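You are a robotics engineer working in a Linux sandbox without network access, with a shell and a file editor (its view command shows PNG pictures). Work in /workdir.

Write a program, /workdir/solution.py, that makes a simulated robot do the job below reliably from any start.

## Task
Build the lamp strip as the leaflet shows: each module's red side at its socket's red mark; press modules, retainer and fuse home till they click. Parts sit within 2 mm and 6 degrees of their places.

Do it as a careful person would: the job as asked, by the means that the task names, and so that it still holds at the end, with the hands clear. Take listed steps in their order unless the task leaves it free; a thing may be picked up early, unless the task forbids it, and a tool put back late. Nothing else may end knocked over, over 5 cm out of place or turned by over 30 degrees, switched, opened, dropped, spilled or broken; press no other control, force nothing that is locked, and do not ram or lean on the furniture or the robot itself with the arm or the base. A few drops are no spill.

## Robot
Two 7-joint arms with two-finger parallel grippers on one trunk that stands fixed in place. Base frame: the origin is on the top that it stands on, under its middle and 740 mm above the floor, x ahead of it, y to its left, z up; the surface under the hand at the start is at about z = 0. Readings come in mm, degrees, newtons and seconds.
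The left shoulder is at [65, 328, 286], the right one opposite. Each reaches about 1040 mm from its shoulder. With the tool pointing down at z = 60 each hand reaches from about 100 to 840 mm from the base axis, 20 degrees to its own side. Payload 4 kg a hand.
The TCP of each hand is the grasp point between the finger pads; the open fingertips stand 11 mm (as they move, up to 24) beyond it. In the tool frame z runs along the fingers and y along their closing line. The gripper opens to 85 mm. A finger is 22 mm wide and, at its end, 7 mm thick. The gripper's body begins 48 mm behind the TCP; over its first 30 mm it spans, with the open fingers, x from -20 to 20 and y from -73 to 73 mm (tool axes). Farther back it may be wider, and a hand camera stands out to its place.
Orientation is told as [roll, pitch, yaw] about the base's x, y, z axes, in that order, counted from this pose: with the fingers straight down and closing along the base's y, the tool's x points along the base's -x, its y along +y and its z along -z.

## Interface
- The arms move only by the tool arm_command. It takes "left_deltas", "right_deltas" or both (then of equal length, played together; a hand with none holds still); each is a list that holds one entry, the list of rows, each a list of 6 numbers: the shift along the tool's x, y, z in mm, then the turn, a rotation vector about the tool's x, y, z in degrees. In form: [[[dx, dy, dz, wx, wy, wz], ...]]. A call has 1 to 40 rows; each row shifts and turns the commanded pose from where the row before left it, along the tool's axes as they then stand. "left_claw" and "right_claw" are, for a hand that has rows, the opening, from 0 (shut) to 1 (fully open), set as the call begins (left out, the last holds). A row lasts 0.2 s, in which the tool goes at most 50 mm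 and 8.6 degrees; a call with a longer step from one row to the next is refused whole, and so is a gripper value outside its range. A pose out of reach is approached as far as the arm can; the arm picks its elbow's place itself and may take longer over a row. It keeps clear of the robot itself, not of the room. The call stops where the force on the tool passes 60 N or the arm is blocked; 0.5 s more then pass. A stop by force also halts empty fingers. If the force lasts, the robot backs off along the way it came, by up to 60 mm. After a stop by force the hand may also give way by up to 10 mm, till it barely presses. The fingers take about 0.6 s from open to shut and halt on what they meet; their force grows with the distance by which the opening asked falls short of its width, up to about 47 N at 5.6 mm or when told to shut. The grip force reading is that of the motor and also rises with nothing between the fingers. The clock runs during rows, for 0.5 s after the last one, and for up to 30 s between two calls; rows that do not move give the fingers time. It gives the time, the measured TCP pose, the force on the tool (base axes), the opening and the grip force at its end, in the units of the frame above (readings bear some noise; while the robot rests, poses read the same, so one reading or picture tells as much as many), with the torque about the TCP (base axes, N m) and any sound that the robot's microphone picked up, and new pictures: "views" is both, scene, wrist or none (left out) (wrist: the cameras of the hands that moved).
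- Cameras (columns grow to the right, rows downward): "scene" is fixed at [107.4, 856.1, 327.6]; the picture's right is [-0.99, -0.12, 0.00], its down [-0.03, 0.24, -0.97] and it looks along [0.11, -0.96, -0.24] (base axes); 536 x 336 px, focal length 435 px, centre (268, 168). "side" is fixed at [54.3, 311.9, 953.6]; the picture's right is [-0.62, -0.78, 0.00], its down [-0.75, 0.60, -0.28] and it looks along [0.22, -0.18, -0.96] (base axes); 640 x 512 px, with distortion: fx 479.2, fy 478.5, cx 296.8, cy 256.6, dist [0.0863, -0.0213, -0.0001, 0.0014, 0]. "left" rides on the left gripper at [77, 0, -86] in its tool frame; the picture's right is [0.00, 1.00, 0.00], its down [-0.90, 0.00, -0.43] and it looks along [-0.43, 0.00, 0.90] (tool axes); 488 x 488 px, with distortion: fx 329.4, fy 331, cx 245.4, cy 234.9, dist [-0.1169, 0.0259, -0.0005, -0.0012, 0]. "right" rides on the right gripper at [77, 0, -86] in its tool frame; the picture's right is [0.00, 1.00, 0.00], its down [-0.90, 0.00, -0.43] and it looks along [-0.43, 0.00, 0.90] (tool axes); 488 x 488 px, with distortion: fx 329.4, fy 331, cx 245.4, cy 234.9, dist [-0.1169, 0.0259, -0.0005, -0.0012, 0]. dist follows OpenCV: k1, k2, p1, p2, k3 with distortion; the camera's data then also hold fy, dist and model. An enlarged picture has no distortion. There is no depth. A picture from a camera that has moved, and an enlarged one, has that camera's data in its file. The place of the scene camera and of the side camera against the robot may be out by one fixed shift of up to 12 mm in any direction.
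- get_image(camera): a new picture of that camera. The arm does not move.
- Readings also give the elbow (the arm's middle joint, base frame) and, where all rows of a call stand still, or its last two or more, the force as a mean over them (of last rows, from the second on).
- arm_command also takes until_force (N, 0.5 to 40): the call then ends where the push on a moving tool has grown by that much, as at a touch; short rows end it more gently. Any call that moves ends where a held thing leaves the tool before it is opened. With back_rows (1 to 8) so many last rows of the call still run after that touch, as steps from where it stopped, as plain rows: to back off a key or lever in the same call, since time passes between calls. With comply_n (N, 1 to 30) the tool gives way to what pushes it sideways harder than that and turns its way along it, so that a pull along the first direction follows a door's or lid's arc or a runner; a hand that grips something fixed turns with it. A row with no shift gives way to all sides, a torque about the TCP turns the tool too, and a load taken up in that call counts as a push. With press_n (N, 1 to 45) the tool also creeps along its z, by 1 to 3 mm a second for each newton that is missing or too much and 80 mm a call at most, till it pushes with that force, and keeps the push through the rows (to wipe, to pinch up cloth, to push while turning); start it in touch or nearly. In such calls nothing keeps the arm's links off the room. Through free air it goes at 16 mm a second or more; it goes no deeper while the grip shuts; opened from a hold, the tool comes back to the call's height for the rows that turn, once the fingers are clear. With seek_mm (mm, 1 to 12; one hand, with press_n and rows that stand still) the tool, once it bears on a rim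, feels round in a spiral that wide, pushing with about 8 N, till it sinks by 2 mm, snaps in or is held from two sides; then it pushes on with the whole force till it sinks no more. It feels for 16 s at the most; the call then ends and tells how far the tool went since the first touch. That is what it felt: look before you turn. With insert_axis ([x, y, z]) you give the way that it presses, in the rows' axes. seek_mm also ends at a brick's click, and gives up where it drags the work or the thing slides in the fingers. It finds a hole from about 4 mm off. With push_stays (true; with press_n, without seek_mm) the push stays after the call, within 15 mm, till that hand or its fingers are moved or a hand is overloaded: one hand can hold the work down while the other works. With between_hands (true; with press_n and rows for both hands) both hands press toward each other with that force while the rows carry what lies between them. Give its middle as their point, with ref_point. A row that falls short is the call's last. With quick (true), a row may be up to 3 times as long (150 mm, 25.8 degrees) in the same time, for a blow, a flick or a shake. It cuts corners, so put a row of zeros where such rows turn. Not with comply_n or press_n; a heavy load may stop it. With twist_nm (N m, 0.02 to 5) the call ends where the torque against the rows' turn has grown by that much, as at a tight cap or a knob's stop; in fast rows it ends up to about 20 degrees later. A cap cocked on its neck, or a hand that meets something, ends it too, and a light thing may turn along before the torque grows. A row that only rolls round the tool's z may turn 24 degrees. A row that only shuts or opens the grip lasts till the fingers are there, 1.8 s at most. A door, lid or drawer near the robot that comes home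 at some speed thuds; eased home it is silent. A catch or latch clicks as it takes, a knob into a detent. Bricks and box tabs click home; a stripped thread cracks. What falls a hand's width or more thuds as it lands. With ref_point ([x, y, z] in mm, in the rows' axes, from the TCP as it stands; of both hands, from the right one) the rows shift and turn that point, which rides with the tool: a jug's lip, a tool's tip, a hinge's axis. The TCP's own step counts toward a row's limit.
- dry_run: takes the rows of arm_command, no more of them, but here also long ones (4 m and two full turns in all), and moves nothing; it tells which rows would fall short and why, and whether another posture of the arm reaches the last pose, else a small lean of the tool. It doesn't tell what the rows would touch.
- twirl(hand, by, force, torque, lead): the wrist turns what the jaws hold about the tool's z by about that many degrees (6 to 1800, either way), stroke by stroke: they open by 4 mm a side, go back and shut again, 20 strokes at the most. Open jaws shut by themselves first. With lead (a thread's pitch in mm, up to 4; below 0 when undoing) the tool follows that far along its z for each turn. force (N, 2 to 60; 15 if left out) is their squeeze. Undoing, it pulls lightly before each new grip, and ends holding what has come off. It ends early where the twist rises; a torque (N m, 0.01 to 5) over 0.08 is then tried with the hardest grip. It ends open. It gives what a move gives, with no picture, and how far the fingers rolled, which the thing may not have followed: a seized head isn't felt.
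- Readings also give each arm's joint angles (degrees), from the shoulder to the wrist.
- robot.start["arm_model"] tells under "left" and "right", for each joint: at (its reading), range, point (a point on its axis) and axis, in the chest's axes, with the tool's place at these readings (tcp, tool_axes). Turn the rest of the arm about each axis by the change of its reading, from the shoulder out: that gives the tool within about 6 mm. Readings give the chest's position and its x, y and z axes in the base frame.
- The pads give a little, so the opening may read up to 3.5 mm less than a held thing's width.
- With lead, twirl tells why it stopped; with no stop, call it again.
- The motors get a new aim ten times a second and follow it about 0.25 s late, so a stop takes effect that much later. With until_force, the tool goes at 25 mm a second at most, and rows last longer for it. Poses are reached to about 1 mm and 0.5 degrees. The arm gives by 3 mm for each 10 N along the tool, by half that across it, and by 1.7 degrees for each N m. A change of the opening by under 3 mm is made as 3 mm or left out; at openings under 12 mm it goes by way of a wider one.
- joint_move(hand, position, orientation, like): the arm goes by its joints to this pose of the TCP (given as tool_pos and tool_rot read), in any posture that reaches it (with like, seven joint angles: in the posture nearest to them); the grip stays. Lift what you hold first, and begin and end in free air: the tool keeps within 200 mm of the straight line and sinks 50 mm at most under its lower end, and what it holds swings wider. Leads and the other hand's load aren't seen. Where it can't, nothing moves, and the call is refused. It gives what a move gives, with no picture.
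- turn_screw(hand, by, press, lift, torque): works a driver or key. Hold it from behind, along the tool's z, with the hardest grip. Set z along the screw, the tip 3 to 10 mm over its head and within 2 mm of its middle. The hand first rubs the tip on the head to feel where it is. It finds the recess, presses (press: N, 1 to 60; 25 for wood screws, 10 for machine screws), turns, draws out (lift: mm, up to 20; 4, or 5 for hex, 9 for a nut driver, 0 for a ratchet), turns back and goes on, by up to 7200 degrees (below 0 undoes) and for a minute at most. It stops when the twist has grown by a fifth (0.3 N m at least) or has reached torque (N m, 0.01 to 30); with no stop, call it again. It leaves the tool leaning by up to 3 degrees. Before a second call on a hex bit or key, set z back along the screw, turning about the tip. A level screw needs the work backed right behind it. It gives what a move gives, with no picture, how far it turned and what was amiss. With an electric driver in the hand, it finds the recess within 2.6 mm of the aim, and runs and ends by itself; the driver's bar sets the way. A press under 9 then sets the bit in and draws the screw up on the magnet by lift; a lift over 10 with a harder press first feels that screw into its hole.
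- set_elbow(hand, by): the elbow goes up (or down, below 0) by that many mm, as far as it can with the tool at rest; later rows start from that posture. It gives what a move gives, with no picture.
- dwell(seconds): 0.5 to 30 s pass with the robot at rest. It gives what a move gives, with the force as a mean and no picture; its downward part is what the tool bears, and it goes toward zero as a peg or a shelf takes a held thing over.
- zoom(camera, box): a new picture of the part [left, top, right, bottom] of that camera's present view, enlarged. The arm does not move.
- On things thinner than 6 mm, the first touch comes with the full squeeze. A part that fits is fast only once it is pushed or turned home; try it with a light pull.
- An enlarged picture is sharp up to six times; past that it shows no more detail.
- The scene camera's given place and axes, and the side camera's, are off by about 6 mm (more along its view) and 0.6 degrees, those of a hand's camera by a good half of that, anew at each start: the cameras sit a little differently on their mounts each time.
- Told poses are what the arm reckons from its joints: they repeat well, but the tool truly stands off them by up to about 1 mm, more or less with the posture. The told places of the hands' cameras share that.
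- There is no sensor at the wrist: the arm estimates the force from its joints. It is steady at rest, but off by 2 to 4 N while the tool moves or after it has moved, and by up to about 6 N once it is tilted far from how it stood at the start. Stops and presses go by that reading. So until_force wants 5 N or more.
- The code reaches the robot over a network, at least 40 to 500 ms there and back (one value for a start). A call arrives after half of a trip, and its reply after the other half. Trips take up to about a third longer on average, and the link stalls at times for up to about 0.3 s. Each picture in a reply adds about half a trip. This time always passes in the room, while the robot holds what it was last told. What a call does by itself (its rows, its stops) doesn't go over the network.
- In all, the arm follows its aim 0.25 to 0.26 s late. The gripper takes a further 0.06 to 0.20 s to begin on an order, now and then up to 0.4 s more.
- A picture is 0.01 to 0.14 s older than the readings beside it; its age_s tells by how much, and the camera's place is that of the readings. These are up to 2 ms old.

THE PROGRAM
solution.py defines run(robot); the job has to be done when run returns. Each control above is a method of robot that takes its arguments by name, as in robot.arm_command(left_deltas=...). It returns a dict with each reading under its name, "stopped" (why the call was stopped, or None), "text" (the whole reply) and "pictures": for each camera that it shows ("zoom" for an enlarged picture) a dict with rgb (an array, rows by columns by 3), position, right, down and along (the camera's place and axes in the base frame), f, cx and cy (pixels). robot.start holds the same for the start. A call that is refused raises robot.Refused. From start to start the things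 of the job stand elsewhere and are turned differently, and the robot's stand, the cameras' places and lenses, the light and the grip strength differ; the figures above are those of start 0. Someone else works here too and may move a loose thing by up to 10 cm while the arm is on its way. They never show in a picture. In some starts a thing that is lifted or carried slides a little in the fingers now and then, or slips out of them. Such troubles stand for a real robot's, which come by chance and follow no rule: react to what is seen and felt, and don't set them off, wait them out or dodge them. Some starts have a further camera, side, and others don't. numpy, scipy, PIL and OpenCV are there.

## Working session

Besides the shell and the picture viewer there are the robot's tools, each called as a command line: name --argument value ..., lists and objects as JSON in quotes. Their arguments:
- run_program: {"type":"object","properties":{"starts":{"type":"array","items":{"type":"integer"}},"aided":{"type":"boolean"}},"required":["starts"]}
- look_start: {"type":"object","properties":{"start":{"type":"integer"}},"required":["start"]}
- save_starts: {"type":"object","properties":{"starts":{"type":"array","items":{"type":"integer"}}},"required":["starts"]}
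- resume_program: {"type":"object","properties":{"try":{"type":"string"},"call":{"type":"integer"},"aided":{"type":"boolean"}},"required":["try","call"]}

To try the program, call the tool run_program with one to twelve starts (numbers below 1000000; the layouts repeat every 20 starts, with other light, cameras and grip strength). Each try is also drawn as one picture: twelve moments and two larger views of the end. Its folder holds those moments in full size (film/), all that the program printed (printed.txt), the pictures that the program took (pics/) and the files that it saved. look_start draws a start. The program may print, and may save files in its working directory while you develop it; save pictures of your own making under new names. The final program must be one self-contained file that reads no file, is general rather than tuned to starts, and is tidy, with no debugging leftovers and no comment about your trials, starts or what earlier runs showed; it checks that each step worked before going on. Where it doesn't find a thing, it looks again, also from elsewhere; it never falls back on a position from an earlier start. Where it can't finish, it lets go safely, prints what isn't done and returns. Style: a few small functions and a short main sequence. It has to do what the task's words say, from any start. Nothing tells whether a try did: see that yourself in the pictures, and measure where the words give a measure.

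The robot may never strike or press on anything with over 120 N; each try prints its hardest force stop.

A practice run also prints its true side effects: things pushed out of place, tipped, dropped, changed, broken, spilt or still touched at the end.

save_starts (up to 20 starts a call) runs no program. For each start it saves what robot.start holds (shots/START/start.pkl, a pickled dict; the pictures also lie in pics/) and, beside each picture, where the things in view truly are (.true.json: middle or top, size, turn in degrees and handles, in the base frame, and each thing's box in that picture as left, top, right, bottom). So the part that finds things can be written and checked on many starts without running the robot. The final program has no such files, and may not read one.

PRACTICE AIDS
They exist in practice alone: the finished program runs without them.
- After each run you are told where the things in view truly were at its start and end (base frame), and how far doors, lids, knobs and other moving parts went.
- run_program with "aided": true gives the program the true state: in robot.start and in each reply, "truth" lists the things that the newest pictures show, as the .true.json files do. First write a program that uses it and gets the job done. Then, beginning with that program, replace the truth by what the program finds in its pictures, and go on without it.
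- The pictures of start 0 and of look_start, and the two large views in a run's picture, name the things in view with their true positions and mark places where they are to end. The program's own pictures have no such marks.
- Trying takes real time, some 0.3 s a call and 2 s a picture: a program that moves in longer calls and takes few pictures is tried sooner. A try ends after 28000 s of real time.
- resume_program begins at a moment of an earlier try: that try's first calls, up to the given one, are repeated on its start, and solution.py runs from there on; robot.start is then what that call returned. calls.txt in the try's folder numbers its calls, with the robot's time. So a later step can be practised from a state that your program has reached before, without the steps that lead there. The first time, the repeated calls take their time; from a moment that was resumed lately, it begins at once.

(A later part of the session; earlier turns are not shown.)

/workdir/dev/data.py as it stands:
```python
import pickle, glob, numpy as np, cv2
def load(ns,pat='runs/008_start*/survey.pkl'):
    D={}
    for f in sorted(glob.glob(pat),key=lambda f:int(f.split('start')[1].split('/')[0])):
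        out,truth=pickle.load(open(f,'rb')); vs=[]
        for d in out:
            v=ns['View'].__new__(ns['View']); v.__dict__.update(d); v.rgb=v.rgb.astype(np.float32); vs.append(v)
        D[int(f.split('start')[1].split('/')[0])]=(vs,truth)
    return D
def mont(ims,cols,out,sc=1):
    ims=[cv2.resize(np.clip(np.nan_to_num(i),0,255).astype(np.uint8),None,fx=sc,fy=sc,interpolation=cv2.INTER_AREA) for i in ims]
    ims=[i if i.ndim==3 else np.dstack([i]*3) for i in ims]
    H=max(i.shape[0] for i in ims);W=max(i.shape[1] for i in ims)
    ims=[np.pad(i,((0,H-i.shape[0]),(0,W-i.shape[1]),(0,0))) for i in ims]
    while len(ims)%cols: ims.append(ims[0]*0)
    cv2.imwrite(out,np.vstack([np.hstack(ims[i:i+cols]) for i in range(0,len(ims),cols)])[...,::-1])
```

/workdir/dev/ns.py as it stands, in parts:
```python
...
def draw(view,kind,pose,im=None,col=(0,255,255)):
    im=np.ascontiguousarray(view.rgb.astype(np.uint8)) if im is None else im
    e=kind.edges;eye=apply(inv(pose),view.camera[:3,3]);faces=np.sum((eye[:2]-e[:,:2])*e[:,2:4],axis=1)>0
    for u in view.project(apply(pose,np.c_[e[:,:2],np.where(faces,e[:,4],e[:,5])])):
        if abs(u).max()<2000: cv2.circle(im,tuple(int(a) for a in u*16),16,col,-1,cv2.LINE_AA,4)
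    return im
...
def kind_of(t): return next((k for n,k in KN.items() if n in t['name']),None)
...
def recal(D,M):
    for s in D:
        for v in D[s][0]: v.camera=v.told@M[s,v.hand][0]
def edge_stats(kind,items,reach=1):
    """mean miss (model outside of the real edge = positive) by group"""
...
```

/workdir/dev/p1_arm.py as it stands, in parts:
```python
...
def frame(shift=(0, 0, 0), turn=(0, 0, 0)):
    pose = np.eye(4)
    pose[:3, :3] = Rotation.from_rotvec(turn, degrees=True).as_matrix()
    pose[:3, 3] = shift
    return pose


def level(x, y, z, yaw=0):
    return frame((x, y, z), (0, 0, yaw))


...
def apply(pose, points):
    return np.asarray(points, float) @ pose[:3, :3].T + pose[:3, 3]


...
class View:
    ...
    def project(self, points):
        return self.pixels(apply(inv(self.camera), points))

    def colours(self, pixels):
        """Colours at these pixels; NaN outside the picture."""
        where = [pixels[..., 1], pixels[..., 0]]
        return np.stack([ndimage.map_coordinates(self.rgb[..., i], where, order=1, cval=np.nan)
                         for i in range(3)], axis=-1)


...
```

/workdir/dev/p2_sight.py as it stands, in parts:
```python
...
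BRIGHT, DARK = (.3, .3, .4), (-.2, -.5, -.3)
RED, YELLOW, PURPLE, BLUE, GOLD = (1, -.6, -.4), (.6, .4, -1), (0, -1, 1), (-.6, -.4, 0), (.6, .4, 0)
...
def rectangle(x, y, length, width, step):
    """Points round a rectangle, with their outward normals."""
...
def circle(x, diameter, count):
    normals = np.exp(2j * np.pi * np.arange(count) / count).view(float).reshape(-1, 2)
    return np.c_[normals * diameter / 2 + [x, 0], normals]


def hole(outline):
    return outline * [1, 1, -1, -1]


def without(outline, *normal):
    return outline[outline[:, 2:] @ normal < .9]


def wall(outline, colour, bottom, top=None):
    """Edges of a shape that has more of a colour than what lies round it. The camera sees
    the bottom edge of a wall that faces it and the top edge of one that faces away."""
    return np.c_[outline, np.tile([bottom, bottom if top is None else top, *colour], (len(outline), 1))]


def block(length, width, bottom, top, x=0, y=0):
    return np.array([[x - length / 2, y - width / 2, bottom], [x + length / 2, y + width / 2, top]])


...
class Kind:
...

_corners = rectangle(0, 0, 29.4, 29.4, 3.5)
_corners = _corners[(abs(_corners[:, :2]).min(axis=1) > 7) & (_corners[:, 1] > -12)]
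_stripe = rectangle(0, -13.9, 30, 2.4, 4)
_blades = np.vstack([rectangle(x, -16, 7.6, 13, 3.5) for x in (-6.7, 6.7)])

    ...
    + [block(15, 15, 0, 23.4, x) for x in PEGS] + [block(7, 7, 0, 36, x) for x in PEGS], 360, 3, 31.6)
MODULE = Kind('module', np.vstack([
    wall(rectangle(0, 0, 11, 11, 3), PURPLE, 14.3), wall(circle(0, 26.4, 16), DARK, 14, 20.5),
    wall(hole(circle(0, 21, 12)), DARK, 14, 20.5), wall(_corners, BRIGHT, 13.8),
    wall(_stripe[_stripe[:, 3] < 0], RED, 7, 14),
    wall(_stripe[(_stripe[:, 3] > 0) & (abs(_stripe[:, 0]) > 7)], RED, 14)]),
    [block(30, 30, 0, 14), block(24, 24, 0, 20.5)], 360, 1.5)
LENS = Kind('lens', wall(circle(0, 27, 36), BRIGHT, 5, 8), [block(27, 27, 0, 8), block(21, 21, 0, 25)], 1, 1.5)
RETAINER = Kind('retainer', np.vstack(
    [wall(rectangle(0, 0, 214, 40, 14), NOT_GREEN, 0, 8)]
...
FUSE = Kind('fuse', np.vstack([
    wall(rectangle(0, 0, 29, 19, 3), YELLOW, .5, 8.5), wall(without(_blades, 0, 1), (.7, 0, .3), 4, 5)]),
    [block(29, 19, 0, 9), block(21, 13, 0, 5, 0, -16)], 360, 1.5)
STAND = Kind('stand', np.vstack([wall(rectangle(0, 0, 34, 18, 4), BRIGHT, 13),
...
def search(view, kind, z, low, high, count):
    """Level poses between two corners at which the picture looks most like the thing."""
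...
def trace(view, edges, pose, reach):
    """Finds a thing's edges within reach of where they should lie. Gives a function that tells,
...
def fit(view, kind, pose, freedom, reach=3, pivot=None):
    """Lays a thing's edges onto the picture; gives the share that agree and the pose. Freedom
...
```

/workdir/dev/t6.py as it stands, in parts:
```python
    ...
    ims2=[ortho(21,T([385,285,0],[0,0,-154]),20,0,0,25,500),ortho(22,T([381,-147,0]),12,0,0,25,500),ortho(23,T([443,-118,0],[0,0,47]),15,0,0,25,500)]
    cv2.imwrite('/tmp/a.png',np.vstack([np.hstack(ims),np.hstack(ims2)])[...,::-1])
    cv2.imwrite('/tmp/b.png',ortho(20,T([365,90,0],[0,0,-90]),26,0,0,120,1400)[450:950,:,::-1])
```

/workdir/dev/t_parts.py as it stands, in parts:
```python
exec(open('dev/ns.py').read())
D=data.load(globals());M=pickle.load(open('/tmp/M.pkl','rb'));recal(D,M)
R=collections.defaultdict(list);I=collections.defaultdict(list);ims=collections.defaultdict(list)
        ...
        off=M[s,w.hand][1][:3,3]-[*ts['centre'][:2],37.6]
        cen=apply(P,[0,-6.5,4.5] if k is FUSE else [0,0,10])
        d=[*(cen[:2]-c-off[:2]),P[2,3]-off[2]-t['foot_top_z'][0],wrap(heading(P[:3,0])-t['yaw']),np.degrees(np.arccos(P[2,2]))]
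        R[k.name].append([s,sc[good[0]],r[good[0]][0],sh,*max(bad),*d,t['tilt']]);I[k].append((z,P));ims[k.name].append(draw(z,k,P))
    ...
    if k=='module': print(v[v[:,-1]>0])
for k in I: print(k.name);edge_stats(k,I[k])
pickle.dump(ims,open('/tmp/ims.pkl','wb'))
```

```bash
cd /workdir && cat >> dev/ns.py <<'E'
def refine(builder,G,items,free=(0,1,5),reaches=(2,1.2,.8,.5,.4),fixed=()):
    keys=[k for k in G if k not in fixed];g0=np.array([G[k] for k in keys],float);n=len(free)
    x=np.r_[g0,np.zeros(n*len(items))]
    def pose(x,i):
        c=np.zeros(6);c[list(free)]=x[len(keys)+n*i:][:n];return items[i][1]@frame(c[:3],c[3:])
    for reach in reaches:
        e=builder(**{**G,**dict(zip(keys,x))})
        C=[]
        for i,(v,P) in enumerate(items):
            f=trace(v,e,pose(x,i),reach);c=dict(zip(f.__code__.co_freevars,[a.cell_contents for a in f.__closure__]))
            c['low']=c['points'][:,2]==e[:,4];C.append(c)
        def res(x):
            e=builder(**{**G,**dict(zip(keys,x))});o=[]
            for i,c in enumerate(C):
                p=np.c_[e[:,:2],np.where(c['low'],e[:,4],e[:,5])]
                o.append((np.sum((items[i][0].project(apply(pose(x,i),p))-c['found'])*c['across'],1)/c['scale'])[c['seen']])
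            return np.r_[np.concatenate(o),(x[:len(keys)]-g0)*.1]
        r=least_squares(res,x,loss='cauchy',f_scale=reach/4,max_nfev=8);x=r.x
    out={**G,**dict(zip(keys,x.round(2).tolist()))};print(out,'median',np.median(abs(r.fun)).round(3))
    return out,[(v,pose(x,i)) for i,(v,_) in enumerate(items)]
E
cat > dev/t_geo.py <<'E'
exec(open('dev/ns.py').read())
D=data.load(globals());M=pickle.load(open('/tmp/M.pkl','rb'));recal(D,M)
I=collections.defaultdict(list)
for s in D:
    vs,tr=D[s];ts=[t for t in tr if 'sink' in t['name']][0]
    for w,z in zip(vs,vs[1:]):
        if w.tag!='overw' or w.thing['tilt'] not in(0,90): continue
        t=w.thing;k=kind_of(t);c=np.array(t['centre'][:2],float)
        Z=M[s,w.hand][1][2,3]-37.6+t['foot_top_z'][0]
        p=search(w,k,Z,c-15,c+15,1)[0]
        if k is MODULE: p=level(*p[:3,3],t['yaw'])
        I[k].append((z,fit(z,k,p,(10,10,.001,.001,.001,10),3)[1]))
def R(x,y,l,w,l0,w0,step):
    r=rectangle(0,0,l0,w0,step);r[:,0]*=l/l0;r[:,1]*=w/w0;r[:,:2]+=[x,y];return r
def mod(led,ledz,ro,ri,rb,rib,rt,sq,sqz,sy,so,st,sb):
    c0=rectangle(0,0,29.4,29.4,3.5);c=R(0,0,sq,sq,29.4,29.4,3.5)[(abs(c0[:,:2]).min(axis=1)>7)&(c0[:,1]>-12)]
    s=R(0,-(sy+so)/2,30,so-sy,30,2.4,4)
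    return np.vstack([wall(R(0,0,led,led,11,11,3),PURPLE,ledz),wall(circle(0,ro,16),DARK,rb,rt),wall(hole(circle(0,ri,12)),DARK,rib,rt),wall(c,BRIGHT,sqz),
      wall(s[s[:,3]<0],RED,sb,st),wall(s[(s[:,3]>0)&(abs(s[:,0])>7)],RED,st)])
g,it=refine(mod,dict(led=11,ledz=14.3,ro=26.4,ri=21,rb=14,rib=14.01,rt=20.5,sq=29.4,sqz=13.8,sy=12.7,so=15.1,st=14.02,sb=7),I[MODULE])
k=Kind('m',mod(**g),[],1,1);edge_stats(k,it);ims=[draw(v,k,P) for v,P in it[:3]]
def fuse(l,w,b,t,bx,bw,be,bb,bt):
    bl=np.vstack([R(x,-(be+9.5)/2,bw,be-9.5,7.6,13,3.5) for x in(-bx,bx)])
    return np.vstack([wall(R(0,0,l,w,29,19,3),YELLOW,b,t),wall(without(bl,0,1),(.7,0,.3),bb,bt)])
g,it=refine(fuse,dict(l=29,w=19,b=.5,t=8.5,bx=6.7,bw=7.6,be=22.5,bb=4,bt=5),I[FUSE])
k=Kind('m',fuse(**g),[],1,1);edge_stats(k,it);ims+=[draw(v,k,P) for v,P in it[:3]]
lens=lambda d,b,t: wall(circle(0,d,36),BRIGHT,b,t)
g,it=refine(lens,dict(d=27,b=5,t=8),I[LENS],fixed=('t',))
k=Kind('m',lens(**g),[],1,1);edge_stats(k,it);ims+=[draw(v,k,P) for v,P in it[:2]]
ims+=[draw(v,RETAINER,P) for v,P in I[RETAINER][:1]]
data.mont(ims,3,'/tmp/a.png',.9)
E
python3 dev/t_geo.py
```

```text
{'led': 11.0, 'ledz': 14.23, 'ro': 25.45, 'ri': 20.41, 'rb': 14.29, 'rib': 14.21, 'rt': 20.06, 'sq': 29.66, 'sqz': 13.57, 'sy': 12.81, 'so': 15.15, 'st': 14.17, 'sb': 14.19} median 0.019
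(13.57, 13.57, 0.3, 0.3, 0.4) -1.0 0.0  n=87 seen 1.00 med -0.00 mad 0.03
(13.57, 13.57, 0.3, 0.3, 0.4) 0.0 1.0  n=116 seen 1.00 med 0.01 mad 0.03
(13.57, 13.57, 0.3, 0.3, 0.4) 1.0 0.0  n=87 seen 1.00 med 0.00 mad 0.02
(14.17, 14.17, 1.0, -0.6, -0.4) 0.0 1.0  n=116 seen 1.00 med 0.00 mad 0.01
(14.19, 14.17, 1.0, -0.6, -0.4) 0.0 -1.0  n=176 seen 0.99 med 0.00 mad 0.01
(14.19, 14.17, 1.0, -0.6, -0.4) 0.0 -1.0 faces n=56 seen 1.00 med -0.00 mad 0.01
(14.21, 20.06, -0.2, -0.5, -0.3) -0.0 -1.0  n=17 seen 1.00 med 0.01 mad 0.04
(14.21, 20.06, -0.2, -0.5, -0.3) -0.0 -1.0 faces n=12 seen 1.00 med 0.04 mad 0.04
(14.21, 20.06, -0.2, -0.5, -0.3) -1.0 -0.0  n=11 seen 1.00 med 0.04 mad 0.02
(14.21, 20.06, -0.2, -0.5, -0.3) -1.0 -0.0 faces n=18 seen 1.00 med 0.03 mad 0.04
(14.21, 20.06, -0.2, -0.5, -0.3) 0.0 1.0  n=8 seen 1.00 med -0.01 mad 0.03
(14.21, 20.06, -0.2, -0.5, -0.3) 0.0 1.0 faces n=21 seen 1.00 med 0.02 mad 0.03
(14.21, 20.06, -0.2, -0.5, -0.3) 1.0 -0.0  n=16 seen 1.00 med -0.01 mad 0.02
(14.21, 20.06, -0.2, -0.5, -0.3) 1.0 -0.0 faces n=13 seen 1.00 med 0.03 mad 0.04
(14.21, 20.06, -0.2, -0.5, -0.3) o -1.0  n=106 seen 1.00 med -0.01 mad 0.03
(14.21, 20.06, -0.2, -0.5, -0.3) o -1.0 faces n=126 seen 1.00 med -0.01 mad 0.04
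(14.23, 14.23, 0.0, -1.0, 1.0) -1.0 0.0  n=116 seen 1.00 med 0.00 mad 0.01
(14.23, 14.23, 0.0, -1.0, 1.0) 0.0 -1.0  n=116 seen 1.00 med 0.00 mad 0.02
(14.23, 14.23, 0.0, -1.0, 1.0) 0.0 1.0  n=116 seen 1.00 med -0.01 mad 0.01
(14.23, 14.23, 0.0, -1.0, 1.0) 1.0 0.0  n=116 seen 1.00 med -0.00 mad 0.01
(14.29, 20.06, -0.2, -0.5, -0.3) -0.0 -1.0  n=21 seen 1.00 med -0.04 mad 0.02
(14.29, 20.06, -0.2, -0.5, -0.3) -0.0 -1.0 faces n=8 seen 1.00 med 0.17 mad 0.03
(14.29, 20.06, -0.2, -0.5, -0.3) -1.0 0.0  n=14 seen 1.00 med -0.04 mad 0.01
(14.29, 20.06, -0.2, -0.5, -0.3) -1.0 0.0 faces n=15 seen 1.00 med 0.02 mad 0.02
(14.29, 20.06, -0.2, -0.5, -0.3) 0.0 1.0  n=12 seen 1.00 med -0.03 mad 0.02
(14.29, 20.06, -0.2, -0.5, -0.3) 0.0 1.0 faces n=17 seen 1.00 med 0.01 mad 0.03
(14.29, 20.06, -0.2, -0.5, -0.3) 1.0 0.0  n=19 seen 1.00 med -0.04 mad 0.02
(14.29, 20.06, -0.2, -0.5, -0.3) 1.0 0.0 faces n=10 seen 1.00 med 0.02 mad 0.03
(14.29, 20.06, -0.2, -0.5, -0.3) o 1.0  n=186 seen 1.00 med 0.00 mad 0.03
(14.29, 20.06, -0.2, -0.5, -0.3) o 1.0 faces n=162 seen 1.00 med 0.00 mad 0.03
{'l': 28.62, 'w': 19.7, 'b': 8.8, 't': 8.3, 'bx': 6.98, 'bw': 7.81, 'be': 21.84, 'bb': 4.94, 'bt': 4.97} median 0.03
(4.94, 4.97, 0.7, 0.0, 0.3) -1.0 0.0  n=72 seen 1.00 med 0.00 mad 0.02
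(4.94, 4.97, 0.7, 0.0, 0.3) -1.0 0.0 faces n=24 seen 1.00 med -0.00 mad 0.02
(4.94, 4.97, 0.7, 0.0, 0.3) 0.0 -1.0  n=20 seen 1.00 med -0.00 mad 0.03
(4.94, 4.97, 0.7, 0.0, 0.3) 0.0 -1.0 faces n=28 seen 1.00 med 0.01 mad 0.02
(4.94, 4.97, 0.7, 0.0, 0.3) 1.0 0.0  n=28 seen 1.00 med -0.00 mad 0.02
(4.94, 4.97, 0.7, 0.0, 0.3) 1.0 0.0 faces n=68 seen 1.00 med -0.00 mad 0.02
(8.8, 8.3, 0.6, 0.4, -1.0) -1.0 0.0  n=60 seen 1.00 med 0.00 mad 0.02
(8.8, 8.3, 0.6, 0.4, -1.0) -1.0 0.0 faces n=12 seen 1.00 med -0.03 mad 0.03
(8.8, 8.3, 0.6, 0.4, -1.0) 0.0 -1.0  n=50 seen 1.00 med -0.01 mad 0.02
(8.8, 8.3, 0.6, 0.4, -1.0) 0.0 -1.0 faces n=70 seen 1.00 med 0.01 mad 0.04
(8.8, 8.3, 0.6, 0.4, -1.0) 0.0 1.0  n=80 seen 1.00 med 0.00 mad 0.03
(8.8, 8.3, 0.6, 0.4, -1.0) 0.0 1.0 faces n=40 seen 1.00 med -0.02 mad 0.03
(8.8, 8.3, 0.6, 0.4, -1.0) 1.0 0.0  n=24 seen 1.00 med -0.03 mad 0.02
(8.8, 8.3, 0.6, 0.4, -1.0) 1.0 0.0 faces n=48 seen 1.00 med 0.03 mad 0.04
{'d': 26.99, 'b': 7.88, 't': 8} median 0.047
(7.88, 8.0, 0.3, 0.3, 0.4) -0.0 -1.0  n=27 seen 1.00 med -0.01 mad 0.05
(7.88, 8.0, 0.3, 0.3, 0.4) -0.0 -1.0 faces n=6 seen 1.00 med 0.01 mad 0.06
(7.88, 8.0, 0.3, 0.3, 0.4) -1.0 0.0  n=30 seen 1.00 med -0.01 mad 0.05
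(7.88, 8.0, 0.3, 0.3, 0.4) -1.0 0.0 faces n=3 seen 1.00 med -0.01 mad 0.06
(7.88, 8.0, 0.3, 0.3, 0.4) 0.0 1.0  n=11 seen 1.00 med 0.05 mad 0.02
(7.88, 8.0, 0.3, 0.3, 0.4) 0.0 1.0 faces n=22 seen 1.00 med -0.05 mad 0.05
(7.88, 8.0, 0.3, 0.3, 0.4) 1.0 0.0  n=8 seen 1.00 med 0.01 mad 0.07
(7.88, 8.0, 0.3, 0.3, 0.4) 1.0 0.0 faces n=25 seen 1.00 med -0.01 mad 0.04
(7.88, 8.0, 0.3, 0.3, 0.4) o 1.0  n=590 seen 1.00 med 0.02 mad 0.05
(7.88, 8.0, 0.3, 0.3, 0.4) o 1.0 faces n=466 seen 1.00 med -0.01 mad 0.05
```

View /tmp/a.png

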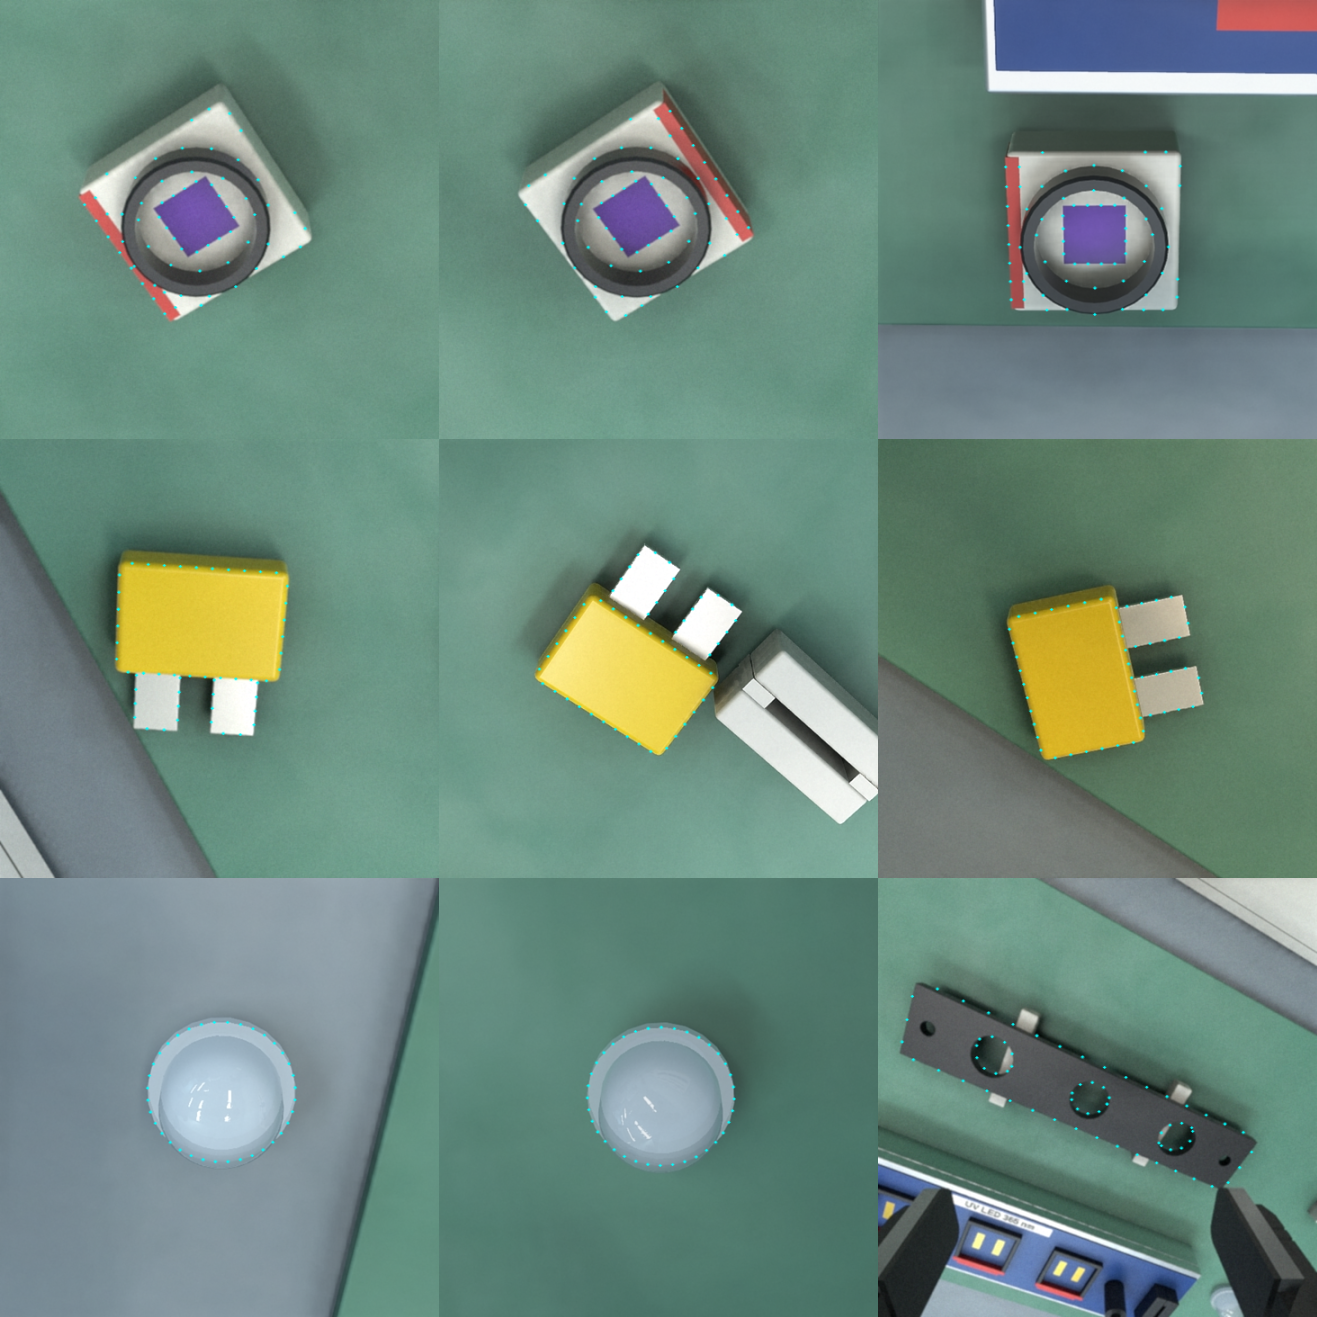

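```bash
cd /workdir && python3 - <<'E'
s=open('dev/p2_sight.py').read()
s=s.replace("rectangle(0, 0, 29.4, 29.4, 3.5)","rectangle(0, 0, 29.66, 29.66, 3.5)").replace("rectangle(0, -13.9, 30, 2.4, 4)","rectangle(0, -13.98, 30, 2.34, 3)")
s=s.replace("rectangle(x, -16, 7.6, 13, 3.5) for x in (-6.7, 6.7)","rectangle(x, -15.9, 7.8, 11.9, 3.5) for x in (-7, 7)")
a=s.index("MODULE = Kind(");b=s.index("RETAINER = Kind(")
s=s[:a]+'''MODULE = Kind('module', np.vstack([
    wall(rectangle(0, 0, 11, 11, 3), PURPLE, 14.2), wall(circle(0, 25.45, 16), DARK, 14.2, 20),
    wall(hole(circle(0, 20.4, 12)), DARK, 14.2, 20), wall(_corners, BRIGHT, 13.6),
    wall(_stripe[(_stripe[:, 3] < 0) | (_stripe[:, 3] > 0) & (abs(_stripe[:, 0]) > 6)], RED, 14.2)]),
    [block(30, 30, 0, 14), block(24, 24, 0, 20)], 360, 1.5)
LENS = Kind('lens', wall(circle(0, 27, 36), BRIGHT, 8), [block(27, 27, 0, 8), block(21, 21, 0, 25)], 1, 1.5)
'''+s[b:]
s=s.replace("wall(rectangle(0, 0, 29, 19, 3), YELLOW, .5, 8.5), wall(without(_blades, 0, 1), (.7, 0, .3), 4, 5)","wall(rectangle(0, 0, 28.6, 19.7, 3), YELLOW, 8.8, 8.3), wall(without(_blades, 0, 1), (.7, 0, .3), 5)").replace("block(29, 19, 0, 9), block(21, 13, 0, 5, 0, -16)","block(29, 20, 0, 9), block(22, 12, 4, 5, 0, -16)")
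s+='''

def red_side_back(view, pose):
    """The one of a module's four like poses that has its red side toward -y."""
    def redness(turned):
        stripe = apply(turned, [(x, -14, 14.2) for x in (-12, -9, 9, 12)])
        return np.nansum(view.colours(view.project(stripe)) @ RED)
    return max((pose @ level(0, 0, 0, yaw) for yaw in range(0, 360, 90)), key=redness)
'''
open('dev/p2_sight.py','w').write(s)
t=open('dev/t_parts.py').read()
t=t.replace("for k in I: print(k.name);edge_stats(k,I[k])\n","").replace("[0,-6.5,4.5]","[0,-6,4.5]")
t=t.replace("        off=M[","        if k is MODULE: sh,P=fit(z,k,red_side_back(z,P),fr,2)\n        off=M[")
open('dev/t_parts.py','w').write(t)
E
python3 dev/t_parts.py
```

```text
module start score share sharez badshare badscore dx dy dz dyaw tilt truetilt
min [ 1.    0.54  0.7   0.89  0.16  0.13 -0.45 -0.78 -0.63 -0.76  0.03  0.  ] 
med [10.    0.75  0.87  0.97  0.29  0.21  0.07  0.05  0.05 -0.14  0.23  0.  ] 
max [19.    0.83  0.96  0.99  0.44  0.38  1.12  0.78  6.47  0.78 18.93 18.  ]
[[ 5.    0.75  0.87  0.97  0.21  0.2   0.33 -0.06  4.38 -0.16 15.54 15.  ]
 [ 6.    0.62  0.74  0.99  0.34  0.38  0.02 -0.01  6.47 -0.36 18.93 18.  ]
 [ 8.    0.54  0.81  0.89  0.27  0.27  0.2  -0.18  4.15 -0.27 16.61 16.  ]]
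retainer start score share sharez badshare badscore dx dy dz dyaw tilt truetilt
min [   1.      0.55    0.52    0.39    0.3     0.28   -0.45   -0.36   -0.82 -179.88    0.05    0.  ] 
med [ 11.     0.57   0.54   0.52   0.39   0.39  -0.02  -0.09  -0.52 179.47   0.16   0.  ] 
max [ 19.     0.62   0.77   0.65   0.53   0.44   0.35   0.4   -0.1  179.87   0.27   0.  ]
fuse start score share sharez badshare badscore dx dy dz dyaw tilt truetilt
min [ 1.    0.89  0.96  0.98  0.18  0.28 -0.49 -0.61 -1.2  64.74  0.02 90.  ] 
med [11.    0.91  1.    1.    0.31  0.37  0.02  0.18 -0.07 87.92  0.07 90.  ] 
max [19.    0.92  1.    1.    0.54  0.48  0.91  0.6   0.45 93.99  0.17 90.  ]
lens start score share sharez badshare badscore dx dy dz dyaw tilt truetilt
min [   1.      0.81    0.69    0.92    0.17    0.25   -0.79   -0.65   -0.37 -178.      0.01    0.  ] 
med [ 10.     0.87   0.89   0.97   0.31   0.41  -0.16  -0.04   0.16 -28.99   0.04   0.  ] 
max [ 19.     0.9    0.97   1.     0.44   0.7    0.47   0.63   2.87 175.94   0.08   0.  ]
```

```bash
cd /workdir && python3 - <<'E'
import pickle
s=pickle.load(open('shots/0/start.pkl','rb'))
print(s['arm_model']['right']['range'], s['arm_model']['left']['range'])
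print([k for k in s])
E
grep -n "" runs/008_start2/calls.txt | head -12
```

```text
[[-175.0, 175.0], [-126.0, 126.0], [-175.0, 175.0], [2.0, 145.0], [-175.0, 175.0], [-117.0, 117.0], [-175.0, 175.0]] [[-175.0, 175.0], [-126.0, 126.0], [-175.0, 175.0], [2.0, 145.0], [-175.0, 175.0], [-117.0, 117.0], [-175.0, 175.0]]
['stopped', 'text', 'clock', 'left_tool_pos', 'left_tool_rot', 'left_contact_force', 'left_wrist_torque', 'left_finger_gap', 'left_grasp_force', 'left_joint angles', 'left_elbow', 'right_tool_pos', 'right_tool_rot', 'right_contact_force', 'right_wrist_torque', 'right_finger_gap', 'right_grasp_force', 'right_joint angles', 'right_elbow', 'chest position', 'chest axes', 'pictures', 'arm_model']
1:1 1.1 s arm_command
2:2 8.2 s joint_move
3:3 13.0 s arm_command
4:4 14.5 s arm_command
5:5 18.1 s joint_move
6:6 22.9 s arm_command
7:7 28.2 s arm_command
8:8 28.5 s zoom
9:9 31.4 s arm_command
10:10 31.8 s zoom
11:11 32.3 s zoom
12:12 35.9 s arm_command
```

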